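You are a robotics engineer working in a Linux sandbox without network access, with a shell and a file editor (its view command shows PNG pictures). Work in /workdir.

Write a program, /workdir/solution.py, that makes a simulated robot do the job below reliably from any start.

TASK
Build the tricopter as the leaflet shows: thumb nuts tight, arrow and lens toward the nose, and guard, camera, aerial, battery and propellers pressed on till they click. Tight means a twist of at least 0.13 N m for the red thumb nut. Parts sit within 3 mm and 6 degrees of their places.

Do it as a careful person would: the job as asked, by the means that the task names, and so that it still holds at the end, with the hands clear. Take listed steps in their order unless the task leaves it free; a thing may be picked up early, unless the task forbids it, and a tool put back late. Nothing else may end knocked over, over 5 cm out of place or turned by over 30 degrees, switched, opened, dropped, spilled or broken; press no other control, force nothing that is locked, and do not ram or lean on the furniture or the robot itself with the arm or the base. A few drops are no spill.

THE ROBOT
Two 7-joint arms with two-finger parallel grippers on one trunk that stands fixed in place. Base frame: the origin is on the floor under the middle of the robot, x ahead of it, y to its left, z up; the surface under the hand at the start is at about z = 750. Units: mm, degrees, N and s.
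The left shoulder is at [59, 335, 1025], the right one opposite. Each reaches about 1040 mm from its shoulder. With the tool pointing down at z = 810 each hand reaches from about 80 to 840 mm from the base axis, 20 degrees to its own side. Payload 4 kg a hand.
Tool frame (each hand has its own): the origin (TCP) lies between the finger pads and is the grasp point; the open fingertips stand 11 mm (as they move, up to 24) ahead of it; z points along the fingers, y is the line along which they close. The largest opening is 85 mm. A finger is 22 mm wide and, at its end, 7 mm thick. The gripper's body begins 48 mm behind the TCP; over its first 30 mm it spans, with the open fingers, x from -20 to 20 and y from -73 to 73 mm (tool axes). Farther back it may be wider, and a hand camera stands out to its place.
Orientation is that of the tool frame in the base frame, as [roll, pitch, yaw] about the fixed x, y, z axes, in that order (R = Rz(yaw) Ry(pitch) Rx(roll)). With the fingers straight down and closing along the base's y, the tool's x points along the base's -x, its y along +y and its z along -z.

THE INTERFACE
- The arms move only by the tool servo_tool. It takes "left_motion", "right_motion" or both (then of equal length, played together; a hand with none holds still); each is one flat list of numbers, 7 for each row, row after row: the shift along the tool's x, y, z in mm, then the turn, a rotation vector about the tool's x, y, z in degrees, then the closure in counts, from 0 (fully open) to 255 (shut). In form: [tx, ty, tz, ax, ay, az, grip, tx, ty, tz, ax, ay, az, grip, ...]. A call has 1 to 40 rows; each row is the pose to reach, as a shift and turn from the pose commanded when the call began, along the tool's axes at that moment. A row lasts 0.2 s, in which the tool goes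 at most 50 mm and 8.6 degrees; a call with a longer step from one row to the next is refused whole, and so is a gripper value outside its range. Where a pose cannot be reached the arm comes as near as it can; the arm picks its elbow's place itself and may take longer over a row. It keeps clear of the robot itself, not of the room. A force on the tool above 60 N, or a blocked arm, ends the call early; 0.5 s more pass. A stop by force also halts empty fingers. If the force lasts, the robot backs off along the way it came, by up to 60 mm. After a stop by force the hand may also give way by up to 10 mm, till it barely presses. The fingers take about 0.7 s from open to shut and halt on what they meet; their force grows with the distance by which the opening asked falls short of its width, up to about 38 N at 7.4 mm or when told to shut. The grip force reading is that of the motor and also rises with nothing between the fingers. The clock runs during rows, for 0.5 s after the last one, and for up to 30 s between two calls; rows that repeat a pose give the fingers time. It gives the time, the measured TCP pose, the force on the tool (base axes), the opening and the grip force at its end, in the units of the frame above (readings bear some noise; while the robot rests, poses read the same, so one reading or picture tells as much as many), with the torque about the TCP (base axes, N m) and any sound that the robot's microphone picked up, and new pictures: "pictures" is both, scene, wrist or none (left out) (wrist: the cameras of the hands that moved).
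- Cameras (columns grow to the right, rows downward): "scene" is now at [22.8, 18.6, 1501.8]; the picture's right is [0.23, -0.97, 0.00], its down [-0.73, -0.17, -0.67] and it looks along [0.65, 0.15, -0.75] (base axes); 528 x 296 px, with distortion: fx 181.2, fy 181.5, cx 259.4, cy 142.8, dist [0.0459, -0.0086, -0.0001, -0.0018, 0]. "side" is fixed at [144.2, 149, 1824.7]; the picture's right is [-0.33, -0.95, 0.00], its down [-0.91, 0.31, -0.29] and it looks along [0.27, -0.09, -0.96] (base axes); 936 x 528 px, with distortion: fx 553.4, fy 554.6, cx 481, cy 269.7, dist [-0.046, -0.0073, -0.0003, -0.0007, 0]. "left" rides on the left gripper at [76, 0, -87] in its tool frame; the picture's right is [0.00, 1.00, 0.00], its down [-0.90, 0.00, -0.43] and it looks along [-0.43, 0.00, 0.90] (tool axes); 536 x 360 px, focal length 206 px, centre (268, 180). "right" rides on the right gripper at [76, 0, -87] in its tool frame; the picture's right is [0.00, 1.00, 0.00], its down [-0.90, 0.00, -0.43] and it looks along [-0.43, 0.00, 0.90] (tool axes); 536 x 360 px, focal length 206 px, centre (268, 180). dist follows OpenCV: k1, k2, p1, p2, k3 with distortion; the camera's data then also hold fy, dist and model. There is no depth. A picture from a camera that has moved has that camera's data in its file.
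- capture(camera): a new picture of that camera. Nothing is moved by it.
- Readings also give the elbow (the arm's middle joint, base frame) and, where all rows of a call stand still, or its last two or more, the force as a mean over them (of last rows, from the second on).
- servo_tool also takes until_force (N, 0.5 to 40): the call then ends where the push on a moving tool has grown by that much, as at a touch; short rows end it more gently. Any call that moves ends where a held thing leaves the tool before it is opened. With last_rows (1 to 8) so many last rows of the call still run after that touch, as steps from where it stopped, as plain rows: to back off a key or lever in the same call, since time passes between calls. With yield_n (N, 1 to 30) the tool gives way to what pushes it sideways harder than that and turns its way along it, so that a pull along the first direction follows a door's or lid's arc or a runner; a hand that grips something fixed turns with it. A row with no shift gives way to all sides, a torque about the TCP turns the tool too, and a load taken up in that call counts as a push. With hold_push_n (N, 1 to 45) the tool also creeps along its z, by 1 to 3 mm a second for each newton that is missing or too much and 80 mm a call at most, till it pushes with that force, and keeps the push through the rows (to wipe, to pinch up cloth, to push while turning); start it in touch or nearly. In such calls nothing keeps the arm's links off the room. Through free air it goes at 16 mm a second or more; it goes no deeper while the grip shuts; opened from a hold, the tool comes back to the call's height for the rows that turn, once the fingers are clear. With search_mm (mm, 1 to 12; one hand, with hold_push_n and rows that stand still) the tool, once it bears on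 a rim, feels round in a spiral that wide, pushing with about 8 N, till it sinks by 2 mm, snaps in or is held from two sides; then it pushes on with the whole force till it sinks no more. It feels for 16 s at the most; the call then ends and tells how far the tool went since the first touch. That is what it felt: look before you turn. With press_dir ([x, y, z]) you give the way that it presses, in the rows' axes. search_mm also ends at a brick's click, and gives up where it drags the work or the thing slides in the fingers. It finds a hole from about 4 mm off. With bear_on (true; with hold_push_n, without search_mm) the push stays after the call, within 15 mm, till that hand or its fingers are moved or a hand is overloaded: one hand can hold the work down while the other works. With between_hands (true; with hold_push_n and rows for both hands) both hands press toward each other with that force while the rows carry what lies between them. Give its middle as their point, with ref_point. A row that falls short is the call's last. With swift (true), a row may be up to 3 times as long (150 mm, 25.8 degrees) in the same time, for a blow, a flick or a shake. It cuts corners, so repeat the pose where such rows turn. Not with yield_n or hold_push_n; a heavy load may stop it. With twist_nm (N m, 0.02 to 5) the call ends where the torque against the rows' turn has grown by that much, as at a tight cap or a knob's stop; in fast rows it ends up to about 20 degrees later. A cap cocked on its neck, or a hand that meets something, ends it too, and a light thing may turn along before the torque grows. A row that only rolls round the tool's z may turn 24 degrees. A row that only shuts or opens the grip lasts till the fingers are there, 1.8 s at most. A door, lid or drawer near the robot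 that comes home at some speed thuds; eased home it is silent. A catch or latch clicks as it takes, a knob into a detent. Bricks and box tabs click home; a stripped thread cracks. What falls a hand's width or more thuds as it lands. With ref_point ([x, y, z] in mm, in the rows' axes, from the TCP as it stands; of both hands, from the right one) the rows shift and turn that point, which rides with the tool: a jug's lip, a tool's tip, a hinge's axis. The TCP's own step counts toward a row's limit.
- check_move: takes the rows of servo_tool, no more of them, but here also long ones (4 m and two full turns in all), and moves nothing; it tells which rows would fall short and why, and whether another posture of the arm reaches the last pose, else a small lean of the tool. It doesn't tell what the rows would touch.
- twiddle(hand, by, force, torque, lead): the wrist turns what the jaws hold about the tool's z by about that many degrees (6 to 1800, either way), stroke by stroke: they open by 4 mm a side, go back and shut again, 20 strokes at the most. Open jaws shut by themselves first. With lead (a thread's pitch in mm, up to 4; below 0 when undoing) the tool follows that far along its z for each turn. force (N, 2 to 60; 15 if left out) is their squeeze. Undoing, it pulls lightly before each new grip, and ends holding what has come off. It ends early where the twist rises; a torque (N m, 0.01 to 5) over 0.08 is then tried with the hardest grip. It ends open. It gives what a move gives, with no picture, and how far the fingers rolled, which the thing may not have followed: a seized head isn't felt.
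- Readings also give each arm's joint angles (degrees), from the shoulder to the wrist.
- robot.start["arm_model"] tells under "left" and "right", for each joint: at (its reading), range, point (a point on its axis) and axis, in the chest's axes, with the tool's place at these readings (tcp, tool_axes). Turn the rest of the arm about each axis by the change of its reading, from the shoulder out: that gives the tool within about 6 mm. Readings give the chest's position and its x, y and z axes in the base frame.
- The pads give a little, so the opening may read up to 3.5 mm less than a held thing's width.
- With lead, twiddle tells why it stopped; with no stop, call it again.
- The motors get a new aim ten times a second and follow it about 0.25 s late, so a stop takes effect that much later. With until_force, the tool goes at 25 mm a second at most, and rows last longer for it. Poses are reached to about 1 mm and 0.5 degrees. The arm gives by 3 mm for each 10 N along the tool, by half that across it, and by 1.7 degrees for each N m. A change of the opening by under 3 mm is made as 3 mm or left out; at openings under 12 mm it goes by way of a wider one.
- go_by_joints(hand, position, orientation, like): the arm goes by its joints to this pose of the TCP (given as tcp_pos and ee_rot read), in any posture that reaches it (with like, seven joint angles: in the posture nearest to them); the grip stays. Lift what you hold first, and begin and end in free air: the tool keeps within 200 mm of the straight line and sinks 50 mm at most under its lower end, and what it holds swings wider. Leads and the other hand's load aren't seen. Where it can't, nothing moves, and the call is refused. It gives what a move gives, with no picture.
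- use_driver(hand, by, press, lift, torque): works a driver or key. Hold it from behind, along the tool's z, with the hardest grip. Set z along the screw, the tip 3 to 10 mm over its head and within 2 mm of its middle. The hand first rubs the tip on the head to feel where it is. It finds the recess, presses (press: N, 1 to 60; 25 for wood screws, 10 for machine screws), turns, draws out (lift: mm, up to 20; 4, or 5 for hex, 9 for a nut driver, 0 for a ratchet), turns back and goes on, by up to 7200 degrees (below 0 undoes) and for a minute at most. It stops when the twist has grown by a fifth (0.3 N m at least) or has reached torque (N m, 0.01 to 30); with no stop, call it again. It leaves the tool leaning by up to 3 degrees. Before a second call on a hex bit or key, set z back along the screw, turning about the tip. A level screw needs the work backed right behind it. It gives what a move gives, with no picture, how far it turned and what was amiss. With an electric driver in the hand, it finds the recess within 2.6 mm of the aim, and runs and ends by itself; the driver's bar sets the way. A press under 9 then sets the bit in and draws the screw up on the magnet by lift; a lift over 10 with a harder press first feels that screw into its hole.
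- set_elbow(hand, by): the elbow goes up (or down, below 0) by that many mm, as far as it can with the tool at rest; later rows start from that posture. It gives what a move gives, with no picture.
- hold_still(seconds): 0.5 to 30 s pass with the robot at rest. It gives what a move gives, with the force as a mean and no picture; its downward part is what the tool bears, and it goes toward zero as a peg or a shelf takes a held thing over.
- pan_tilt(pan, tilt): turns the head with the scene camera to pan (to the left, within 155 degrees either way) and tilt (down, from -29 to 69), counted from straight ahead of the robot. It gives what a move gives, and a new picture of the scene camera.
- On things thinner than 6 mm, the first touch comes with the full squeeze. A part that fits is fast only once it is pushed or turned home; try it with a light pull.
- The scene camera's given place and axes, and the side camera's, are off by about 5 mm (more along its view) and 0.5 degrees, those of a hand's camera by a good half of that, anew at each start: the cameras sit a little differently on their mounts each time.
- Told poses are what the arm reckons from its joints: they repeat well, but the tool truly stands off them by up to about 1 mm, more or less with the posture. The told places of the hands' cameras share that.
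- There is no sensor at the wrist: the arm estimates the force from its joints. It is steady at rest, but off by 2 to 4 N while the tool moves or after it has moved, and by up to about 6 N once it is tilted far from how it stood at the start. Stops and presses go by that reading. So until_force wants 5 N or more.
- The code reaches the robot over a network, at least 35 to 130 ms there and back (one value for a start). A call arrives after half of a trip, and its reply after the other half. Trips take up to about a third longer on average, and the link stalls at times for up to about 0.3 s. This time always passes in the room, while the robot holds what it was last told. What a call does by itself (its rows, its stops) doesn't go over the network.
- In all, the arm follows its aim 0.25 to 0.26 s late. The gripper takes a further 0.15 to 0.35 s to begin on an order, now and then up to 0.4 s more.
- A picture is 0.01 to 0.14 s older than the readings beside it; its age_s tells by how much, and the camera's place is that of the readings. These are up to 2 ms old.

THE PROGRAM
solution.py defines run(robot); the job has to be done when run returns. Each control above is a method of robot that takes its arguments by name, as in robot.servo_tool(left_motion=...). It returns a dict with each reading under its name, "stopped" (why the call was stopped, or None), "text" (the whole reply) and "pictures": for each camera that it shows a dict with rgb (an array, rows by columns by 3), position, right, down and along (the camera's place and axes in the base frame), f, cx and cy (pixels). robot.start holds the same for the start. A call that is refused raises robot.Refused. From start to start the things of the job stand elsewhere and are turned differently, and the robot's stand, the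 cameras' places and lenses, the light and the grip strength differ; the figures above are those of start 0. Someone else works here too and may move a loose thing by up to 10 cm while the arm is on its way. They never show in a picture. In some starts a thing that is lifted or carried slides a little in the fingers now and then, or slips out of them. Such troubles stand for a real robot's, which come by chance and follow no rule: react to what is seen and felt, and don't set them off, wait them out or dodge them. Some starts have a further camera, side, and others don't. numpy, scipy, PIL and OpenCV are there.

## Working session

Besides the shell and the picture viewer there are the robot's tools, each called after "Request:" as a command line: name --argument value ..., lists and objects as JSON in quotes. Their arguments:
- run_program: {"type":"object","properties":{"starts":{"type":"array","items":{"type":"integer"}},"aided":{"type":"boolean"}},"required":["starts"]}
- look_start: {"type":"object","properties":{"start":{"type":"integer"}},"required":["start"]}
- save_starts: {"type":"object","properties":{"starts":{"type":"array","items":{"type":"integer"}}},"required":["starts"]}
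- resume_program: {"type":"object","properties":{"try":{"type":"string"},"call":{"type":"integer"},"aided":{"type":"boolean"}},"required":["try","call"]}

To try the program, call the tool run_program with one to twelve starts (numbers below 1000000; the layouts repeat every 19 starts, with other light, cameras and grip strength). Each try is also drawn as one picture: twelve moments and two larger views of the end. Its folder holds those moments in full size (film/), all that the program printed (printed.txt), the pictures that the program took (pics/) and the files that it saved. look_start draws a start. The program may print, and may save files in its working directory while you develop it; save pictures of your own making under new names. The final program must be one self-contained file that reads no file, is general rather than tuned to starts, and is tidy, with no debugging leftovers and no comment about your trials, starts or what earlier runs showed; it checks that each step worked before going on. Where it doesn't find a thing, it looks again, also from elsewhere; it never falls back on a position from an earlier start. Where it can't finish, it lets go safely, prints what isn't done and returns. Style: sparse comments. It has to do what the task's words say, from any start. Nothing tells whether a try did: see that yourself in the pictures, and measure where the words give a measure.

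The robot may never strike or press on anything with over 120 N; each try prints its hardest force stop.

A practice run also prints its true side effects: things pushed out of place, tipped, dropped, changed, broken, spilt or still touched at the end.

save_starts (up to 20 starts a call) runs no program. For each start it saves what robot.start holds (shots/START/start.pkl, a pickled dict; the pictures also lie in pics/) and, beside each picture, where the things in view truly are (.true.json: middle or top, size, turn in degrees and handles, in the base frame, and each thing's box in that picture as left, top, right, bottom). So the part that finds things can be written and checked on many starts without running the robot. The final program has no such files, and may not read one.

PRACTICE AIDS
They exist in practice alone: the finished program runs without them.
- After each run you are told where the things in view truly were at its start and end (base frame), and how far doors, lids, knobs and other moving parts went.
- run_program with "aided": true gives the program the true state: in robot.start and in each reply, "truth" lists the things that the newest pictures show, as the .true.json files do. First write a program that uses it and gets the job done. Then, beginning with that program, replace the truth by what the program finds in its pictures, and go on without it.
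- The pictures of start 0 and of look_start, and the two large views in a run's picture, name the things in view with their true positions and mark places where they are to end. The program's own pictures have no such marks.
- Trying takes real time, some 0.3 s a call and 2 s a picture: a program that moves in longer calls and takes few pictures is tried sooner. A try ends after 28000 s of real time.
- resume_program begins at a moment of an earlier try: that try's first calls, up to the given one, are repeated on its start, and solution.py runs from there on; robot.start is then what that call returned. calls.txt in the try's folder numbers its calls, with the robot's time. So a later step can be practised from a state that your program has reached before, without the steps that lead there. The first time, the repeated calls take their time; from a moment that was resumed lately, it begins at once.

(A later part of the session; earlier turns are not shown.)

```bash
cd /workdir && cat src/f_hand.py src/g_plan.py
```

```text
# ---------------------------------------------------------------- moving

DOWN = np.diag([-1.0, 1.0, -1.0])


class Trouble(Exception):
    """A step did not go as it should."""


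class Slid(Trouble):
    """A part has moved in the fingers."""


class Lost(Trouble):
    """A part is not where it was last seen."""

    def __init__(self, text, part):
        super().__init__(text)
        self.part = part


def pointing(yaw, tilt=0.0):
    """Fingers down; at yaw 0 the camera is on the robot's side, and a tilt above 0 lowers it."""
    return turn(Z * yaw) @ turn(-Y * tilt) @ DOWN


def lean_and_yaw(T):
    axis = np.cross(-Z, T[:3, 2])
    lean = unit(axis) * np.degrees(np.arctan2(norm(axis), -T[2, 2]))
    return lean, heading((turn(-lean) @ T[:3, :3] @ DOWN)[:, 0])


def glide(start, goal, step, winding=None):
    """Poses from start to goal that ease in and out; winding is the rough turn about the vertical."""
    (lean0, yaw0), (lean1, yaw1) = lean_and_yaw(start), lean_and_yaw(goal)
    spin, shift = wrap(yaw1 - yaw0), goal[:3, 3] - start[:3, 3]
    if winding is not None:
        spin += 360 * round((winding - spin) / 360)
    rows = max(1, int(np.ceil(max(norm(shift) / step, (abs(spin) + norm(lean1 - lean0)) / 8))))
    speeds = np.r_[0.5, np.ones(rows - 1), 0.5]
    return [pose(start[:3, 3] + s * shift, turn(lean0 + s * (lean1 - lean0)) @ pointing(yaw0 + s * spin))
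            for s in np.cumsum(speeds) / rows]


class Hand:
    def __init__(self, robot, name):
        self.robot, self.name, self.side = robot, name, 1 if name == 'left' else -1
        start = robot.start
        chest = pose(start['chest position'], np.array(start['chest axes']).T)
        self.shoulder = apply(chest, start['arm_model'][name]['point'][1])
        self.mount, self.frame, self.grip = MOUNT, None, 0
        self.load, self.held, self.clicked = None, None, False
        self.parking = pose((420, 400 * self.side, 950), pointing(60 * self.side))
        self.read(start)

    def read(self, reply):
        self.reply, self.stopped = reply, reply['stopped']
        rotation = Rotation.from_euler('xyz', reply[self.name + '_ee_rot'], degrees=True)
        self.T = pose(reply[self.name + '_tcp_pos'], rotation.as_matrix())
        self.force, self.twist = np.array(reply[self.name + '_wrist_force']), reply[self.name + '_wrist_torque'][2]
        self.opening, self.joints = reply[self.name + '_opening'], reply[self.name + '_joint angles']
        self.clicked |= any(sound in str(reply.get('heard')) for sound in ('snap', 'click'))
        if self.load:
            self.load.T = self.T @ self.held

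    def posture(self, T):
        """With the elbow up: the arm's stretch, and the wrist's bend and roll, for one pose or many."""
        ahead = T[..., :3, 2]
        span = T[..., :3, 3] - 309.5 * ahead - self.shoulder
        stretch, out = norm(span), unit(span)
        along = np.minimum((stretch ** 2 + 420.7 ** 2 - 314.5 ** 2) / (2 * stretch), 420.7)[..., None]
        forearm = unit(span - out * along - unit(Z - out * out[..., 2:]) * np.sqrt(420.7 ** 2 - along ** 2))
        hinge = np.cross(ahead, forearm)
        roll = np.arctan2((hinge * T[..., :3, 0]).sum(-1), (hinge * T[..., :3, 1]).sum(-1))
        bend = np.arctan2(norm(hinge), (forearm * ahead).sum(-1))
        return stretch, np.degrees(bend), self.side * np.degrees(roll)

    def strain(self, T):
        """0 for an easy pose, more for an awkward one, and infinite for one out of reach."""
        stretch, bend, roll = self.posture(T)
        strain = (2 * ramp(stretch, 670, 726) ** 2 + ramp(stretch, 380, 300) + 2 * ramp(bend, 35, 18)
                  + 2 * ramp(bend, 100, 112) + 1.5 * ramp(abs(roll), 130, 170) + abs(roll) / 900)
        return np.where((300 < stretch) & (stretch < 726) & (18 < bend) & (bend < 112) & (abs(roll) < 170),
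                        strain, np.inf)

    def winding(self, goal):
        azimuths = [heading(T[:3, 3] - self.shoulder) for T in (self.T, goal)]
        return self.side * (self.joints[6] / 0.85 - self.posture(goal)[2]) + azimuths[1] - azimuths[0]

    def send(self, rows, look=False, **options):
        motion = {self.name + '_motion': [float(value) for row in rows for value in (*row, self.grip)]}
        try:
            self.read(self.robot.servo_tool(**motion, pictures='wrist' if look else 'none', **options))
        except self.robot.Refused as refusal:
            raise Trouble(f'the {self.name} hand refused a move ({refusal})')
        return not self.stopped

    def play(self, poses, look=False, **options):
        """Go through the poses; False if the hand is stopped or falls far short."""
        while poses:
            if not self.is_at(poses[0], 60, 12):
                return False
            if not self.is_at(poses[0], 45, 8):
                poses = glide(self.T, poses[0], 40) + poses[1:]
            gaps = [inv(self.T) @ T for T in poses[:40]]
            gaps = list(itertools.takewhile(lambda gap: norm(turn_of(gap)) < 170, gaps))
            poses = poses[len(gaps):]
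            if not self.send([(*gap[:3, 3], *turn_of(gap)) for gap in gaps], look and not poses, **options):
                return False
        return True

    def roll(self, angle, step, advance=0.0):
        """Turn about the fingers' own axis."""
        shares = np.linspace(0, 1, int(np.ceil(abs(angle) / step)) + 1)[1:]
        return self.send([(0, 0, advance * share, 0, 0, angle * share) for share in shares])

    def is_at(self, T, shift=3.0, angle=2.0):
        gap = inv(self.T) @ T
        return norm(gap[:3, 3]) < shift and norm(turn_of(gap)) < angle

    def go(self, goal, step=10.0, rest=1, look=False, **options):
        """A short, straight move."""
        return self.play(glide(self.T, goal, step) + [goal] * rest, look, **options)

    def rise(self, height, step=10.0, **options):
        return self.go(shifted(self.T, Z * height), step, **options)

    def aim_fingers(self, opening):
        self.grip = float(np.clip(255 * (1 - opening / 85), 0, 255))

    def set_fingers(self, opening, look=False):
        self.aim_fingers(opening)
        self.play([self.T], look)

    def has(self, width):
        return -3.8 < self.opening - width < 1.5

    def picture(self):
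        """The hand camera's picture and lens, taken at rest."""
        if self.name not in (self.reply.get('pictures') or {}):
            self.play([self.T], look=True)
        picture = self.reply['pictures'][self.name]
        u, _, v = np.linalg.svd(np.c_[picture['right'], picture['down'], picture['along']])
        self.T = pose(picture['position'], u @ v) @ inv(MOUNT)
        return picture['rgb'], np.array([picture['f'], picture['cx'] - 0.5, picture['cy'] - 0.5])

    def view(self, origin=None):
        """What the hand's camera sees, in the base's frame or, given the identity, in the tool's."""
        rgb, lens = self.picture()
        tool = self.T if origin is None else origin
        return View(rgb, tool @ self.mount, lens, [(gripper(self.opening), tool, 1.5)])


# ---------------------------------------------------------------- planning

HOVER = 42.0
NUT_GRIP = 10.0  # fingertips above a nut's foot, to turn clear of the battery tray
# Room to the side and below, and what it costs to have less.
MARGINS = ((0.5, 1.0, np.inf), (1.5, 1.3, 1.2), (3, 1.6, 0.6), (5, 1.9, 0.3), (10, 2.2, 0.15))
WRIST = (lifted(rectangle(35, 100, -45, 45), -78, -125), lifted(circle(0, 0, 48), -150, -340))


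def surface_points(solids, pitch):
    points = []
    for solid in solids:
        for triangle in solid[ConvexHull(solid).simplices]:
            n = int(norm(triangle - np.roll(triangle, 1, 0)).max() / pitch) + 1
            points.append(np.array([(i, j, n - i - j) for i in range(n + 1) for j in range(n + 1 - i)]) @ triangle / n)
    points = np.vstack(points)
    return points[np.unique(np.rint(points / pitch * 1.3), axis=0, return_index=True)[1]]


@functools.cache
def hand_points(opening):
    """Points all over the fingers, the gripper, its camera and the wrist."""
    solids = gripper(opening).solids
    return np.vstack([*solids, surface_points(solids[:4], 3), surface_points(solids[4:], 8), wrist_points()])


@functools.cache
def wrist_points():
    return surface_points(WRIST, 18)


@functools.cache
def part_points(kind):
    return np.vstack([kind.shape.corners, surface_points(kind.shape.solids, 3)])


class Relief:
    """Heights of all that stands on the table, by the millimetre, grown by each of the margins."""
    CORNER, SIZE = np.array([100, -750]), (1100, 1500)

    def __init__(self, things, unknown):
        height = np.full(self.SIZE, TABLE, np.float32)
        solids = [apply(T, solid) for shape, T, _ in things for solid in shape.solids]
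        for solid in sorted(solids, key=lambda solid: solid[:, 2].max()):
            corners = np.int32(np.rint((solid[:, :2] - self.CORNER)[:, ::-1] * 8))
            cv2.fillConvexPoly(height, cv2.convexHull(corners), float(solid[:, 2].max()), shift=3)
        layers = []
        for side, below, _ in MARGINS:
            disc = norm(grid(*[np.arange(-int(side), int(side) + 1)] * 2)) <= side
            layers.append(cv2.dilate(height, np.uint8(disc)) + below)
        self.height, self.layers = height, np.stack(layers + [np.float32(TABLE + 65 * unknown)], -1)

    def at(self, points):
        cells = np.clip(np.rint(points[..., :2] - self.CORNER).astype(int), 0, np.array(self.SIZE) - 1)
        return self.layers[cells[..., 0], cells[..., 1]]

    def cost(self, points):
        """What it costs to come straight down to these points (or to each set of them)."""
        short = (self.at(points) > points[..., 2:]).any(-2)
        return np.where(short, [cost for _, _, cost in MARGINS] + [0.3], 0).sum(-1)

    def lack(self, points):
        """How much higher the points must be to pass over everything with room to spare."""
        return (self.at(points)[..., -2:].max(-1) + 12 - points[..., 2]).max()


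class Grasps:
    """All ways to grip a kind of part: the tool's poses in the part's frame, the widths, and how poor each is."""

    def __init__(self, kind):
        self.kind, found = kind, []
        for hold in kind.holds:
            x0, x1, z0, z1 = hold.face
            face = grid(np.arange(x0, x1 + 0.1), np.arange(z0 + 0.25, z1, 0.5)).reshape(-1, 3)[:, [0, 2, 1]]
            for pitch in range(-180, 180, 15):
                R = turn(Y * pitch) @ DOWN
                tips = grid(hold.aim + np.arange(-12, 12.1, 3), np.arange(z0 - 6, z1 + 7, 2.0 if pitch else 1.0))
                tips = tips.reshape(-1, 3)[:, [0, 2, 1]]
                across, _, along = np.moveaxis((face - tips[:, None]) @ R, -1, 0)
                contact = ramp(np.minimum(11 - abs(across), -along), 0, 4) * (along > -30)
                total = contact.sum(1) + 1e-9
                firm = total / (min(x1 - x0 + 1, 16) * 2 * min(z1 - z0, 9))
                costs = (2 * ramp(firm, 1, 0) + 0.04 * abs(contact @ face[:, 0] / total - hold.aim)
                         + 0.06 * abs((contact * across).sum(1) / total) + 0.02 * abs(tips[:, 2] - (z0 + z1) / 2))
                for tip, cost in zip(tips[firm > 0.25], costs[firm > 0.25]):
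                    T = hold.frame @ pose(tip - R[:, 2] * finger_reach(hold.width), R)
                    found += [(T @ flat(0, 0, 0, yaw), hold.width, cost) for yaw in (0, 180)[:1 + (kind.period == 360)]]
        self.poses, self.widths, self.costs = map(np.array, zip(*found))

    @functools.cache
    def fits(self, index):
        """Whether the hand touches the part with its pads alone."""
        points = apply(self.poses[index], hand_points(self.widths[index] + 3))
        points = points[norm(points - self.kind.shape.centre) < self.kind.shape.radius + 1]
        return self.kind.shape.distance(np.eye(4), points).min() > 0.8


grasps_of = functools.cache(Grasps)


def pad_corners(widths):
    """The corners of the two fingertips, for each width."""
    corners = np.array([(x, side, y * side) for x in (-11, 0, 11) for side in (-1, 1) for y in (0, 7.5)])
    x, y, z = np.broadcast_arrays(corners[:, 0], corners[:, 1] * widths[:, None] / 2 + corners[:, 2],
                                  finger_reach(widths)[:, None])
    return np.stack([x, y, z], -1)


class Stand:
    """A part at one place, and what each grasp of it costs there. gap: how far each open finger is off the part."""

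    def __init__(self, hands, kind, T, relief, gap, fitting=False):
        self.kind, self.T, self.relief, self.gap = kind, T, relief, gap
        self.grasps, self.known = grasps_of(kind), {}
        turned = T @ kind.turns
        upward = np.einsum('sj,gjk->gsk', turned[:, 2, :3], self.grasps.poses[:, :3, :3])
        tilt = np.degrees(np.arccos(np.clip(-upward[..., 2], -1, 1)))
        g, s = np.nonzero((tilt < 63) & (abs(upward[..., 1]) < 0.12))
        tools = turned[s] @ self.grasps.poses[g]
        pads = np.einsum('nij,npj->npi', tools[:, :3, :3], pad_corners(self.grasps.widths[g])) + tools[:, None, :3, 3]
        tips = relief.cost(pads)
        g, s, tools, pads, tips = (a[np.isfinite(tips)] for a in (g, s, tools, pads, tips))
        own = (tilt[g, s] / 30) ** 2 * (0.8 if fitting else 0.4) + ramp(-tools[:, 2, 0], 0, 0.5) * (0.3 + fitting)
        if fitting and kind is NUT:
            off_axis = norm(tools[:, :2, 3] - T[:2, 3]) + tilt[g, s]
            own[(off_axis > 2) | (pads[:, 0, 2] < T[2, 3] + NUT_GRIP - 0.5)] = np.inf
        above = tools + pose(Z * HOVER) - np.eye(4)
        self.turned, self.tips = turned, np.full(tilt.shape, np.inf)
        self.tips[g, s] = tips
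        self.strain = np.full((len(hands), *tilt.shape), np.inf)
        self.strain[:, g, s] = [np.maximum(hand.strain(tools), hand.strain(above)) + own for hand in hands]
        self.bounds = (self.strain + self.tips).min(-1)
        self.least = (self.bounds + self.grasps.costs).min()

    def room(self, g, s):
        if (g, s) not in self.known:
            width = self.grasps.widths[g]
            points = np.r_[hand_points(width), hand_points(width + 2 * self.gap)]
            self.known[g, s] = self.relief.cost(apply(self.turned[s] @ self.grasps.poses[g], points))
        return self.known[g, s]

    def best(self, h, g, limit):
        """The cost of grasp g for hand h, and the part's pose (of its like ones) that goes with it."""
        best, bounds = (np.inf, None), self.strain[h, g] + self.tips[g]
        for s in np.argsort(bounds):
            if bounds[s] >= min(best[0], limit):
                break
            best = min(best, (self.strain[h, g, s] + self.room(g, s), self.turned[s]), key=lambda item: item[0])
        return best


Move = collections.namedtuple('Move', 'cost hand grasp width start goal')


def best_move(hands, source, target, extra, limit=12.0):
    """The cheapest way to carry a part from one stand to another; extra is each hand's surcharge."""
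    grasps, best = source.grasps, None
    own = grasps.costs + np.array(extra)[:, None]
    bounds = own + source.bounds + target.bounds
    for h, g in zip(*np.unravel_index(np.argsort(bounds, axis=None), bounds.shape)):
        if bounds[h, g] >= limit:
            break
        if not grasps.fits(g):
            continue
        late, goal = target.best(h, g, limit - own[h, g] - source.bounds[h, g])
        early, start = source.best(h, g, limit - own[h, g] - late)
        if own[h, g] + early + late < limit:
            best = Move(own[h, g] + early + late, hands[h], grasps.poses[g], grasps.widths[g], start, goal)
            limit = best.cost - 0.05
    return best


def route(hand, goal, points, relief, step):
    """Poses that take the hand up, across and down, drawn back toward the robot where that is the lower way."""
    best, winding = (np.inf, None), hand.winding(goal)
    for pull in (0, 70, 140, 210):
        ends = [shifted(T, Z * np.clip(relief.lack(apply(T, points)), 0, 90)) for T in (hand.T, goal)]
        bends = [shifted(T, -X * np.clip(T[0, 3] - 420, 0, pull)) for T in ends]
        legs = [(ends[0], bends[0], 0), (*bends, winding), (bends[1], ends[1], 0)]
        across = np.array([T for a, b, spin in legs for T in glide(a, b, 15, spin)])
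        rise = max(0, max(relief.lack(apply(T, points)) for T in across))
        across[:, 2, 3] += rise
        cost = rise + 0.1 * pull + 10 * (hand.posture(across)[0] > 728).sum()
        if cost < best[0]:
            up = [(shifted(a, Z * rise), shifted(b, Z * rise), spin) for a, b, spin in legs]
            best = cost, [(hand.T, up[0][0], 0), *up]
        if best[0] < 0.1 * pull + 7:
            break
    poses = [T for a, b, spin in best[1] if abs(a - b).max() > 0.02 or abs(spin) > 180 for T in glide(a, b, step, spin)]
    return poses + glide(best[1][-1][1], goal, 12)


def clutter(views, things):
    """Where no view shows the bare table, nor a known thing."""
    points = grid(*(np.arange(2, size, 4.0) for size in Relief.SIZE)) + [*Relief.CORNER, TABLE]
    known = np.uint8(Relief(things, np.zeros(Relief.SIZE)).height[2::4, 2::4] > TABLE)
    bare = cv2.dilate(known, np.ones((11, 11))) > 0
    for view in views:
        pixels = np.float32(view.project(points))
        plain = view.ink_map(INKS.index('table')) * view.mask() * (view.edge_maps().max(0) < 0.4)
        bare |= (cv2.remap(np.float32(plain), pixels, None, cv2.INTER_LINEAR) > 0.5) & (norm(points - view.eye) < 560)
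    unknown = cv2.morphologyEx(np.uint8(~bare), cv2.MORPH_OPEN, np.ones((4, 4)))
    return cv2.resize(unknown, Relief.SIZE[::-1], interpolation=cv2.INTER_NEAREST) > 0


def free_spots(relief, unknown, kind, near):
    """A few places with room for a part, in easy reach of both hands."""
    room = cv2.distanceTransform(np.uint8((relief.height <= TABLE) & ~unknown), cv2.DIST_L2, 5)[::10, ::10]
    spots = grid(*(np.arange(0, size, 10.0) for size in Relief.SIZE)) + [*Relief.CORNER, TABLE]
    away = norm(((spots - [500, 0, TABLE]) * [1.5, 1, 0]))
    score = np.minimum(room, kind.shape.radius + 40) - 0.2 * np.maximum(away - 150, 0) - 0.02 * norm(spots - near)
    score[room < kind.shape.radius + 8] = -np.inf
    for _ in range(5):
        best = np.unravel_index(score.argmax(), score.shape)
        if np.isfinite(score[best]):
            yield spots[best]
            score[norm(spots - spots[best]) < 70] = -np.inf
```

```bash
cd /workdir && cat src/h_bench.py
```

```text
# ---------------------------------------------------------------- the bench

class Part:
    def __init__(self, kind, T, score=1.0):
        self.kind, self.T, self.score, self.examined = kind, T, score, False
        self.seat, self.clicked, self.fast = None, False, False


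class Bench:
    """What stands on the table, as far as the hands have seen it, and their ways over it."""

    def __init__(self, robot):
        self.robot, self.hands = robot, [Hand(robot, name) for name in ('left', 'right')]
        self.frame, self.leaflet, self.parts, self.surveys = None, None, [], 0
        self.unknown = np.zeros(Relief.SIZE, bool)

    def things(self, *without):
        fixed = [] if self.frame is None else [(FRAME.shape, self.frame, 1.0), (LEAFLET, self.leaflet, 1.0)]
        return fixed + [(part.kind.shape, part.T, 1.0) for part in self.parts if part not in without]

    def move_frame(self, T):
        for part in self.parts:
            if part.seat:
                part.T = T @ inv(self.frame) @ part.T
        self.frame = T

    def loose(self, kind=None):
        return [part for part in self.parts if not part.seat and kind in (None, part.kind)]

    def relief(self, *without, more=()):
        return Relief(self.things(*without) + list(more), self.unknown)

    def travel(self, hand, goal, look=False):
        """Up, across and down to goal, with the other hand out of the way."""
        for other in self.hands:
            if other is not hand and not other.is_at(other.parking, 20, 10):
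                self.cross(other, other.parking)
        self.cross(hand, goal, look)

    def cross(self, hand, goal, look=False):
        part, opening = hand.load, hand.opening
        points = np.r_[hand_points(round(opening)), hand_points(round(85 * (1 - hand.grip / 255)))]
        if part:
            points = np.r_[points, apply(hand.held, part_points(part.kind))]
        poses = route(hand, goal, points, self.relief(part), 25 if part else 40)
        arrived = hand.play(poses + [goal] * (1 + 3 * look), look)
        if part and not hand.has(opening):
            raise Lost(f'the {part.kind.name} slipped', part)
        if not arrived or not hand.is_at(goal, 6, 4):
            raise Trouble(f'the {hand.name} hand fell short on its way ({hand.stopped})')

    def shoot(self, hand, T):
        hand.aim_fingers(85)
        self.travel(hand, T, look=True)
        return *hand.picture(), hand.T

    def vantage(self, hand, point, yaws, distance=160):
        """The easiest pose, with one of these yaws, from which the hand's camera has the point in plain sight."""
        relief, options = self.relief(), []
        for yaw, tilt in itertools.product(yaws, (0, -15, 15, -30, 30)):
            R = pointing(yaw, tilt)
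            T = pose(point - R @ (MOUNT[:3, 3] + distance * unit([-0.36, 0, 1])), R)
            lack = max(0, relief.lack(apply(T, hand_points(85))))
            options.append((hand.strain(shifted(T, Z * lack)) + abs(tilt) / 20 + lack / 20, shifted(T, Z * lack)))
        return min(options, key=lambda option: option[0])

    def shots_around(self, hand, point):
        """Close shots of a point from up to three sides, one by one."""
        for yaw in (90, 0, -90):
            cost, T = self.vantage(hand, point, np.array([0, -20, 20]) + yaw * hand.side)
            if np.isfinite(cost):
                yield self.shoot(hand, T)

    def views_around(self, point):
        hand = min(self.hands, key=lambda hand: norm(point[:2] - hand.shoulder[:2] * [1, 0.3]))
        return (hand.view() for _ in self.shots_around(hand, point))

    def survey(self):
        """Each hand's shots of its side of the table; later surveys add shots from other places."""
        places = [(590, y, 90) for y in (76, 226, 376)]
        if self.surveys:
            places += [(x, 120 + 180 * (self.surveys % 2), 0) for x in (400, 550, 700)]
        self.surveys += 1
        return {hand: [self.shoot(hand, pose((x, y * hand.side, 923), pointing(yaw * hand.side))) for x, y, yaw in places]
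                for hand in self.hands}

    def set_up(self, shots):
        """Calibrate the hands' cameras, and find the frame and the leaflet."""
        for hand, own in shots.items():
            pictures = [self.robot.start['pictures'][hand.name]['rgb']] + [rgb for rgb, _, _ in own]
            hand.mount = inv(calibrate([View(rgb, MOUNT, own[0][1]) for rgb in pictures]).T) @ MOUNT
            LOG('rough', drift_of(hand.mount, MOUNT))  #DEV
        views = views_of(shots)
        fits = find(FRAME, views[::3] if self.surveys == 1 else views, 1, [], np.array([650, 0, TABLE]), 250)
        if not fits or fits[0].score < 0.4:
            raise Trouble('the frame was not found')
        self.frame, self.leaflet = fits[0].T, find_leaflet(views, fits[0].T).T
        for hand in self.hands:
            hand.frame = self.frame
        for hand in self.hands[::-1]:
            close = list(self.shots_around(hand, apply(self.frame, (30, 0, 3))))
            hand.mount, hand.frame = calibrate_finely(close, hand.mount, self.frame)
            self.frame = hand.frame

    def take_stock(self):
        shots = self.survey()
        if self.frame is None:
            self.set_up(shots)
        views, middle, blocks = views_of(shots), np.array([600, 0, TABLE]), self.loose(BLOCK)
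        self.parts = [part for part in self.parts if part.seat]
        for kind in KINDS:
            count = kind.count - sum(part.kind is kind for part in self.parts)
            if count:
                fits = find(kind, views, count, self.things(), middle, 560)
                LOG('stock', kind.name, [(round(f.score, 2), *f.T[:3, 3].round(), round(yaw_of(f.T))) for f in fits])  #DEV
                self.parts += [Part(kind, fit.T, fit.score) for fit in fits]
            if kind is BOARD:
                raised = [board.T for board in self.loose(BOARD) if board.T[2, 3] > TABLE + 5 and lean_of(board.T) < 9]
                self.parts += blocks or [Part(BLOCK, flat(*T[:2, 3], TABLE, yaw_of(T))) for T in raised]
        self.unknown = clutter(views, self.things())

    def around(self, part):
        """All things but the part and what it stands on."""
        return self.things(part, *(self.loose(BLOCK) if part.kind is BOARD else ()))

    def examine(self, part):
        """Look for the part from several sides, near where it was last seen; whether it was found."""
        spot = np.r_[apply(part.T, part.kind.anchor)[:2], TABLE + 5]
        views = list(self.views_around(spot))
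        fits = find(part.kind, views, 1, self.around(part), spot, 130)
        perched = refine(part.kind.shape, part.T, views, (4, 4, 4, 8, 8, 8), self.around(part)) if views else Fit(part.T)
        LOG('perched', round(perched.score, 2), drift_of(perched.T, part.T))  #DEV
        if perched.score > max([0.55] + [fit.score + 0.15 for fit in fits]):
            fits = [perched]
        LOG('examine', part.kind.name, [(round(f.score, 2), f.T[:3, 3] - part.T[:3, 3], round(wrap(yaw_of(f.T) - yaw_of(part.T))), round(lean_of(f.T))) for f in fits])  #DEV
        for view in views:  #DEV
            SHOW('examine', view, [(part.kind.shape, fits[0].T if fits else part.T)], self.around(part))  #DEV
        part.examined = bool(fits) and fits[0].score > 0.35
        if part.examined:
            part.T, part.score = fits[0].T, 1.0
        return part.examined

    def relocate(self, part, view):
        """Find the part again in a close view."""
        kind, others = part.kind, self.around(part)
        spot = apply(part.T, kind.anchor)
        near = refine(kind.shape, part.T, [view], LYING, others)
        fits = [near]
        if near.score < 0.7:
            fits += fits_at(view, kind, spot, others)
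        if max(fit.score for fit in fits) < 0.65:
            fits += find(kind, [view], 1, others, spot, 130)
        best = max(fits, key=lambda fit: fit.score + (0.2 if part.examined else 0.08) * (fit is near))
        LOG('relocate', kind.name, [round(f.score, 2) for f in fits], round(best.edges, 2), 'moved', best.T[:3, 3] - part.T[:3, 3], round(wrap(yaw_of(best.T) - yaw_of(part.T)), 1), 'z', round(best.T[2, 3], 2))  #DEV
        SHOW('pick', view, [(kind.shape, best.T)], others)  #DEV
        stayed = alike(kind, part.T, best.T, 4, 8)
        if best.score < (0.25 if stayed else 0.45):
            raise Lost(f'the {kind.name} is not where it was', part)
        part.T, part.examined = best.T, part.examined and stayed
        return stayed


def views_of(shots):
    return [View(rgb, T @ hand.mount, lens, [(gripper(85), T, 2.0)]) for hand in shots for rgb, lens, T in shots[hand]]
```

```bash
cd /workdir && cat src/i_job.py
```

```text
# ---------------------------------------------------------------- handling

AS_TAKEN, FIRM, FREE = (1.5, 0.3, 0.3, 0.3, 0.3, 0.5), (0.4, 0.3, 0.5, 0.3, 0.4, 0.5), (2, 0.5, 5, 2, 10, 2)
PITCH, THREAD = 0.8, 2150  # of the studs: mm a turn, and degrees from the tip to the plate


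class Handling(Bench):
    """Taking parts, setting them down and putting them on the frame."""

    def filled(self, seat):
        return next((part for part in self.parts if part.seat is seat), None)

    def done(self, seat):
        return any(part.seat is seat and part.fast for part in self.parts)

    def arm_under(self, seat):
        return self.filled(min(STEPS[0], key=lambda other: abs(wrap(yaw_of(other.T) - yaw_of(seat.T)))))

    def place_of(self, seat):
        """Where the part belongs; a propeller goes by its motor arm."""
        arm = seat.kind is PROPELLER and self.arm_under(seat)
        return arm.T @ inv(arm.seat.T) @ seat.T if arm else self.frame @ seat.T

    def to_come(self, before=None):
        """The parts that are yet to be fitted (ahead of the step with that seat), as things in their places."""
        steps = itertools.takewhile(lambda step: not any(seat is before for seat in step), STEPS)
        return [(seat.kind.shape, self.place_of(seat), 1.0) for step in steps for seat in step if not self.filled(seat)]

    def fetch(self, part, move):
        """Take the part; False if a close look shows that it calls for a new plan."""
        hand, before = move.hand, part.T
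        LOG('fetch', part.kind.name, hand.name, 'cost', round(move.cost, 1), 'tip', apply(move.grasp, [0, 0, finger_reach(move.width)]), 'at', part.T[:3, 3])  #DEV
        hand.aim_fingers(move.width + 8)
        self.travel(hand, shifted(move.start @ move.grasp, Z * HOVER), look=True)
        if not self.relocate(part, hand.view()):
            return False
        part.T = part.T @ inv(before) @ move.start
        goal = part.T @ move.grasp
        if not (hand.go(shifted(goal, Z * (HOVER - 8)), 8, rest=0) and hand.go(goal, 5, until_force=9)):
            hand.go(shifted(goal, Z * HOVER))
            raise Trouble(f'the fingers met something by the {part.kind.name}')
        hand.set_fingers(0, look=True)
        LOG(' shut: op', hand.opening, 'of', move.width, 'err', hand.T[:3, 3] - goal[:3, 3], 'f', hand.force, hand.reply[hand.name + '_gripper_force'])  #DEV
        if not hand.has(move.width):
            self.let_go(hand, move.width + 8)
            raise Lost(f'missed the {part.kind.name}', part)
        view = hand.view(np.eye(4))
        held = inv(hand.T) @ part.T
        fit = refine(part.kind.shape, held, [view], AS_TAKEN)
        LOG(' taken', round(fit.edges, 2), round(fit.colour, 2), fit.count, drift_of(fit.T, held))  #DEV
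        SHOW('taken', view, [(part.kind.shape, fit.T)])  #DEV
        hand.load, hand.held = part, toward(held, fit)
        return True

    def check_hold(self, hand):
        """See that the part still sits in the fingers as it did."""
        shape, view = hand.load.kind.shape, hand.view(np.eye(4))
        pad = pose(Z * (finger_reach(hand.opening) - 4))
        tipped = [pad @ pose(rotation=turn(Y * pitch)) @ inv(pad) @ hand.held for pitch in range(-40, 41, 4)]
        firm = refine(shape, hand.held, [view], FIRM)
        starts = [hand.held, *scan(view, shape, tipped, 14, axes=[Z])]
        free = max((refine(shape, T, [view], FREE) for T in starts), key=lambda fit: fit.edges)
        LOG(' hold', round(firm.edges, 2), firm.count, drift_of(firm.T, hand.held), 'free', round(free.edges, 2), drift_of(free.T, hand.held), 'op', hand.opening)  #DEV
        gap = norm(view.project(apply(free.T, shape.edges[:, :3])) - view.project(apply(firm.T, shape.edges[:, :3])))
        slid = free.edges > max(firm.edges + 0.15, 0.55) and free.count > 0.7 * firm.count and gap.mean() > 1.5
        SHOW('hold', view, [(shape, (free if slid else firm).T)])  #DEV
        before, hand.held = hand.held, free.T if slid else toward(hand.held, firm)
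        hand.load.T = hand.T @ hand.held
        if slid and not alike(hand.load.kind, before, hand.held, 1.5, 3):
            raise Slid(f'the {hand.load.kind.name} slid in the fingers')

    def let_go(self, hand, opening):
        hand.load = None
        hand.set_fingers(opening)
        hand.rise(HOVER, 8, look=True)

    def set_down(self, hand, T):
        """Carry the held part to a free place, and leave it there."""
        part = hand.load
        self.travel(hand, shifted(T @ inv(hand.held), Z * 20), look=True)
        with contextlib.suppress(Slid):
            self.check_hold(hand)
        hand.go(shifted(T @ inv(hand.held), Z * 20), 4)
        hand.go(shifted(T @ inv(hand.held), -Z), 2.5, until_force=7)
        LOG(' set down', part.T[:3, 3] - T[:3, 3], hand.stopped, hand.force)  #DEV
        if part.T[2, 3] > T[2, 3] + 9:
            self.unknown |= norm(grid(*map(np.arange, Relief.SIZE))[..., :2] + Relief.CORNER - T[:2, 3]) < 50
            raise Trouble(f'something lies where the {part.kind.name} was to go')
        self.let_go(hand, hand.opening + 8)
        part.T = T
        self.relocate(part, hand.view())

    def put_down(self, hand):
        """Set the held part down as it best goes from the way it is held."""
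        part, options = hand.load, []
        kind, relief = part.kind, self.relief(part, more=self.to_come())
        rest = max(kind.table_rests, key=lambda rest: rest[2, :3] @ part.T[2, :3])
        level = flat(0, 0, TABLE, yaw_of(part.T @ inv(rest))) @ rest
        points = np.r_[hand_points(round(hand.opening)), hand_points(round(hand.opening) + 8)]
        for spot, yaw in itertools.product(free_spots(relief, self.unknown, kind, part.T[:3, 3]), range(0, 360, 45)):
            T = flat(0, 0, 0, yaw) @ level
            T = shifted(T, (spot - apply(T, kind.shape.centre)) * (X + Y))
            tool = T @ inv(hand.held)
            cost = hand.strain(tool) + min(9, relief.cost(apply(shifted(tool, 3 * Z), points)))
            options.append((cost + abs(wrap(yaw)) / 300 + norm(spot - part.T[:3, 3]) / 300, T))
        self.set_down(hand, min(options, key=lambda option: option[0])[1])

    def locate(self, hand, seat):
        """Fit what is built so far, or the motor arm that a propeller goes on, to the hand's view."""
        view = hand.view()
        if seat.kind is PROPELLER:
            arm = self.arm_under(seat)
            fit = refine(ARM.shape, arm.T, [view], (1, 1, 0.5, 0.2, 0.2, 1), self.things(arm))
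            LOG(' arm', round(fit.edges, 2), fit.count, drift_of(fit.T, arm.T), fit.spread)  #DEV
            SHOW('arm', view, [(ARM.shape, fit.T), (seat.kind.shape, hand.load.T)], self.things(arm, hand.load))  #DEV
            arm.T = toward(arm.T, fit)
            return
        built, firm = Shape(), [part for part in self.parts if part.seat and part.kind not in (ARM, PROPELLER)]
        built.add(FRAME.shape, np.eye(4))
        for part in firm:
            built.add(part.kind.shape, inv(self.frame) @ part.T)
        fit = refine(built.done(), self.frame, [view], (1, 1, 0.5, 0.2, 0.2, 0.7), self.things(*firm)[1:],
                     (3, 2, 1.5, 1.5), flat(*self.frame[:2, 3], TABLE, yaw_of(self.frame)))
        LOG(' frame', round(fit.edges, 2), fit.count, drift_of(fit.T, self.frame), fit.spread[[0, 1, 2, 5]])  #DEV
        SHOW('frame', view, [(built, fit.T), (seat.kind.shape, hand.load.T)], self.things(hand.load, *firm)[1:])  #DEV
        T = toward(self.frame, fit)
        hand.frame = flat(*T[:3, 3], yaw_of(T))
        self.move_frame(hand.frame)

    def line_up(self, hand, seat, spin):
        """Bring the held part right over its seat; gives the tool's pose with the part home."""
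        for _ in range(3):
            self.check_hold(hand)
            self.locate(hand, seat)
            home = self.place_of(seat) @ spin @ inv(hand.held)
            over = shifted(home, Z * (seat.entry + 12))
            LOG(' off', over[:3, 3] - hand.T[:3, 3], turn_of(over @ inv(hand.T)))  #DEV
            if hand.is_at(over, 1.0, 1.0):
                break
            hand.go(over, 3, rest=2, look=True)
        return home

    def insert(self, hand, seat, home):
        """Lower the held part over its pins, feeling for them if need be; whether it went on."""
        allowed = {NUT: 7.5, BATTERY: 5.2}.get(seat.kind, 3.5 if seat.click else 2.5)
        hand.go(shifted(home, Z * (seat.entry + 4)), 4)
        hand.go(shifted(home, Z * -1.5), 1.5, until_force=7)
        LOG(' insert', seat.name, 'err', hand.T[:3, 3] - home[:3, 3], hand.force, (hand.stopped or '')[:60], SAY(hand))  #DEV
        if allowed < hand.T[2, 3] - home[2, 3] < seat.entry + 4:
            hand.play([hand.T] * 8, hold_push_n=8, search_mm=3, press_dir=(-hand.T[2, :3]).tolist())
            LOG(' search', 'err', hand.T[:3, 3] - home[:3, 3], hand.force, (hand.stopped or '')[:90], SAY(hand))  #DEV
            if hand.T[2, 3] - home[2, 3] > allowed:
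                hand.go(shifted(hand.T, Z * (home[2, 3] - 1.5 - hand.T[2, 3])), 1.5, until_force=7)
                LOG(' on', 'err', hand.T[:3, 3] - home[:3, 3], hand.force, (hand.stopped or '')[:60], SAY(hand))  #DEV
        return hand.T[2, 3] - home[2, 3] <= allowed

    def press(self, hand, force):
        """Push straight down with that force, unless it has clicked already; whether it has."""
        if not hand.clicked:
            start = hand.T  #DEV
            push = np.clip(force - hand.force[2], 6, 40)
            hand.rise(-2 - 0.75 * push, 2, until_force=push)
            LOG(' press', force, 'went', hand.T[:3, 3] - start[:3, 3], hand.force, (hand.stopped or '')[:60], SAY(hand), hand.clicked)  #DEV
        return hand.clicked

    def plan_press(self, part):
        """The hand, and its pose, that best sets its shut fingertips on top of a part."""
        top = apply(part.T, Z * part.kind.shape.corners[:, 2].max()) + Z * finger_reach(0)
        relief, options = self.relief(part), []
        for hand, yaw in itertools.product(self.hands, range(0, 360, 15)):
            T = pose(top, pointing(yaw))
            cost = max(hand.strain(T), hand.strain(shifted(T, Z * HOVER))) + relief.cost(apply(T, hand_points(0)))
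            options.append((cost + 0.5 * hand.is_at(hand.parking, 20, 10) + norm(turn_of(inv(hand.T) @ T)) / 400, hand, T))
        return min(options, key=lambda option: option[0])

    def press_home(self, part):
        """Press a part that sits on its seat till it clicks."""
        cost, hand, tips = self.plan_press(part)
        LOG('press home', part.seat.name, hand.name, round(cost, 1), round(lean_and_yaw(tips)[1]))  #DEV
        if not np.isfinite(cost):
            raise Trouble(f'no way to press the {part.seat.name}')
        tips = hand.frame @ inv(self.frame) @ tips
        hand.aim_fingers(0)
        self.travel(hand, shifted(tips, Z * 17))
        hand.clicked = False
        hand.go(shifted(tips, Z * -2), 2, until_force=7)
        part.clicked = self.press(hand, 30) or part.clicked or self.press(hand, 42)
        hand.rise(HOVER, 8, look=True)
        part.fast = part.clicked or self.sits_well(hand, part, 1.5)
        if not part.fast:
            seat, part.seat = part.seat, None
            raise Lost(f'the {seat.name} does not click', part)

    def screw_down(self, hand, home):
        """Turn the held nut, stroke by stroke, till it keeps holding against the hardest grip; whether it did."""
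        width, yaw = hand.opening, lean_and_yaw(hand.T)[1] + 30
        centre, height = (home @ hand.held)[:2, 3], hand.T[2, 3] - home[2, 3]
        nut, hand.load, turned, held_back = hand.load, None, 0, 0
        for sweep in [150] + [180] * 10 + [90] * 14:
            if turned:
                hand.roll(-back, 20)
                hand.go(pose((*centre, home[2, 3] + height), pointing(yaw)), 3, rest=0)
                hand.set_fingers(0)
                if not hand.has(width):
                    self.let_go(hand, width + 8)
                    raise Lost('a thumb nut did not take', nut)
            advance = np.clip(height, 0, PITCH * sweep / 360)
            hand.roll(sweep, 20 if sweep > 90 else 7, advance)
            turned, height, back = turned + sweep, height - advance, 180 if sweep > 90 else 90
            twist, slipped = hand.twist, not hand.has(width)
            LOG('  stroke', turned, 'err', hand.T[:3, 3] - home[:3, 3], 'f', hand.force, 'op', hand.opening, 'j7', hand.joints[6], hand.stopped, SAY(hand))  #DEV
            hand.set_fingers(width + 8)
            LOG('   twist', round(twist - hand.twist, 2))  #DEV
            if turned > THREAD:
                held_back = max(0, held_back + (0.08 if slipped else min(twist - hand.twist - 0.03, 0.15)))
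            if held_back > 0.3:
                return True
        return False

    def sits_well(self, hand, part, play=2.8):
        """Whether the hand's view, or else one from another side, shows the part in its seat."""
        for view in itertools.chain([hand.view()], self.views_around(apply(part.T, part.kind.anchor))):
            fit = refine(part.kind.shape, part.T, [view], (1, 1, 2, 2, 2, 2), self.things(part))
            LOG(' seated', round(fit.edges, 2), round(fit.colour, 2), fit.count, drift_of(fit.T, part.T), fit.spread[:3])  #DEV
            SHOW('seated', view, [(part.kind.shape, fit.T)], self.things(part))  #DEV
            if fit.edges > 0.45 and fit.count > 20 and alike(part.kind, part.T, fit.T, play, 1.5 * play):
                return True
        return False

    def fit(self, hand, move, seat):
        """Put the held part on its seat and make it fast."""
        part, spin = hand.load, flat(0, 0, 0, yaw_of(inv(self.place_of(seat)) @ move.goal))
        self.move_frame(hand.frame)
        self.travel(hand, shifted(self.place_of(seat) @ spin @ inv(hand.held), Z * (seat.entry + 12)), look=True)
        hand.clicked = False
        for _ in range(3):
            home = self.line_up(hand, seat, spin)
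            went_on = self.insert(hand, seat, home)
            if not hand.has(move.width):
                raise Lost(f'the {seat.name} slipped', part)
            if went_on or hand.clicked:
                break
            hand.go(shifted(hand.T, Z * (home[2, 3] + seat.entry + 12 - hand.T[2, 3])), 4, rest=2, look=True)
        else:
            raise Trouble(f'the {seat.name} does not go on')
        tight = seat.kind is NUT and self.screw_down(hand, home)
        part.clicked = seat.click and self.press(hand, 25)
        LOG(' done', seat.name, 'err', hand.T[:3, 3] - home[:3, 3], 'clicked', part.clicked, 'tight', tight)  #DEV
        self.let_go(hand, move.width + 5)
        part.T, part.seat = self.place_of(seat) @ spin, seat
        # The battery is held by one end, so it also gets a press on its middle.
        part.fast = not seat.click or part.clicked and seat.kind is not BATTERY
        if not (self.sits_well(hand, part, 6 if seat.click else 2.8) or tight or part.clicked):
            part.seat, part.fast = None, False
            raise Lost(f'the {seat.name} is not home', part)


# ---------------------------------------------------------------- the job

class Job(Handling):
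    def source(self, part):
        return Stand(self.hands, part.kind, part.T, self.relief(part), 4)

    def target(self, seat, *without):
        relief = self.relief(*without, more=self.to_come(seat))
        return Stand(self.hands, seat.kind, self.place_of(seat), relief, 2.5, fitting=True)

    def plan(self, source, target, limit=12.0):
        return best_move(self.hands, source, target, [0.3 * hand.is_at(hand.parking, 20, 10) for hand in self.hands],
                         limit)

    def hemmed_in(self, part):
        """Whether the finished tricopter would leave the fingers too little room to take the part."""
        stand = Stand(self.hands, part.kind, part.T, self.relief(*self.loose(), more=self.to_come()), 4)
        return part.kind is not BLOCK and not best_move(self.hands, stand, stand, (0, 0), 6)

    def in_the_way(self, seat):
        """Loose things that lie where this part is to go, or so near that they could not be taken later."""
        points = apply(self.place_of(seat), part_points(seat.kind))
        points[:, 2] = np.minimum(points[:, 2], TABLE + 6)
        gaps = {part: part.kind.shape.distance(shifted(part.T, Z * (TABLE - part.T[2, 3]) * (part.kind is BOARD)),
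                                               points).min() for part in self.loose()}
        return [part for part in sorted(gaps, key=lambda part: (part.kind is BLOCK, gaps[part]))
                if gaps[part] < 4 or seat.kind is ARM and gaps[part] < 35 and self.hemmed_in(part)]

    def plan_rest(self, part, seat):
        """A move to a free spot from which the part can well be taken to its seat; and the cost of the two."""
        kind, best = part.kind, (np.inf, None)
        source, target = self.source(part), self.target(seat, *self.loose())
        relief = self.relief(part, more=self.to_come())
        fair = 1.5 + 0.5 * source.least + target.least
        for spot, rest in itertools.product(free_spots(relief, self.unknown, kind, part.T[:3, 3]), kind.table_rests):
            for yaw in range(0, kind.period or 1 if rest[2, 2] > 0.9 else 360, 45):
                T = flat(0, 0, TABLE, yaw_of(part.T) + yaw) @ rest
                middle = Stand(self.hands, kind, shifted(T, (spot - apply(T, kind.shape.centre)) * (X + Y)), relief, 4)
                second = best_move(self.hands, middle, target, (0, 0), min(12, best[0]))
                first = second and self.plan(source, middle, min(12, 2 * (best[0] - second.cost)))
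                if first:
                    best = 0.5 * first.cost + second.cost, first
                if best[0] < fair:
                    return best
        return best

    def plan_nudge(self, block):
        """The shortest move that takes the block clear; it is not turned."""
        relief, source = self.relief(block, more=self.to_come()), self.source(block)
        for reach, angle in itertools.product(range(10, 41, 5), range(0, 360, 20)):
            T = shifted(block.T, reach * turn(Z * angle) @ X)
            if relief.cost(apply(shifted(T, Z * 3), part_points(BLOCK))) == 0:
                move = self.plan(source, Stand(self.hands, BLOCK, T, self.relief(block), 4))
                if move:
                    return move
        return None

    def shift(self, part, move):
        if self.fetch(part, move):
            self.set_down(move.hand, move.goal)

    def put_aside(self, part):
        if part.kind is BLOCK:
            move = self.plan_nudge(part)
        else:
            seats = [seat for step in STEPS for seat in step if seat.kind is part.kind and not self.filled(seat)]
            _, move = self.plan_rest(part, seats[0])
        if not move:
            raise Trouble(f'no way to move the {part.kind.name} aside')
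        self.shift(part, move)

    def advance(self, seats):
        """One move toward filling the seats: fit a part, or first put one where it is better placed."""
        kind, options = seats[0].kind, []
        parts, unpressed = self.loose(kind), [part for part in map(self.filled, seats) if part]
        if unpressed:
            return self.press_home(unpressed[0])
        if not parts:
            raise Trouble(f'no {kind.name} in sight')
        for part in parts:
            if (kind in (PLATE, BOARD, CAMERA) or part.score < 0.5) and not (part.examined or self.examine(part)):
                raise Trouble(f'the {kind.name} is not where it was')
        sources = [self.source(part) for part in parts]
        for seat in seats:
            blocking = self.in_the_way(seat)
            target = self.target(seat, *blocking)
            for part, source in zip(parts, sources):
                move, others = self.plan(source, target), [other for other in blocking if other is not part]
                options.append(((move.cost if move else 12) + 3 * len(others), move, part, seat, others, target))
        _, move, part, seat, others, target = min(options, key=lambda option: option[0])
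        if others:
            return self.put_aside(others[0])
        if not move or move.cost > target.least + 3:
            cost, aside = self.plan_rest(part, seat)
            if aside and (not move or cost + 1.5 < move.cost):
                return self.shift(part, aside)
        if not move:
            raise Trouble(f'no way to take the {kind.name}')
        if self.fetch(part, move):
            self.fit(move.hand, move, seat)

    def free_hands(self):
        for hand in self.hands:
            if hand.load and hand.opening > 1.5:
                self.put_down(hand)
            hand.load = None

    def recover(self, trouble):
        self.free_hands()
        if not (isinstance(trouble, Slid) or isinstance(trouble, Lost) and self.examine(trouble.part)):
            self.take_stock()

    def fill(self, step):
        """Fit one more part of the step, in spite of troubles; False if they keep coming."""
        seats, trouble, seen = [seat for seat in step if not self.done(seat)], None, collections.Counter()
        for _ in range(16):
            try:
                if trouble or not self.parts:
                    self.recover(trouble)
                CHECKPOINT(self)  #DEV
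                trouble = None
                self.advance(seats)
            except Trouble as new:
                trouble = new
                seen[str(trouble)] += 1
                print(trouble)
                LOG('TROUBLE', type(trouble).__name__, trouble)  #DEV
            if any(map(self.done, seats)):
                return True
            if seen[str(trouble)] > 3:
                break
        return False

    def build(self):
        for step in STEPS:
            while not all(map(self.done, step)):
                if not self.fill(step):
                    return

    def withdraw(self):
        """Let go of whatever is held, and take the hands clear."""
        for _ in range(3):
            with contextlib.suppress(Trouble):
                self.free_hands()
                for hand in self.hands:
                    self.cross(hand, hand.parking)
                return


def run(robot):
    job = Job(robot)
    job = RESUME(job)  #DEV
    try:
        job.build()
    finally:
        job.withdraw()
        missing = [seat.name for step in STEPS for seat in step if not job.done(seat)]
        print('not done: ' + ', '.join(missing) if missing else 'the tricopter is built')
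```

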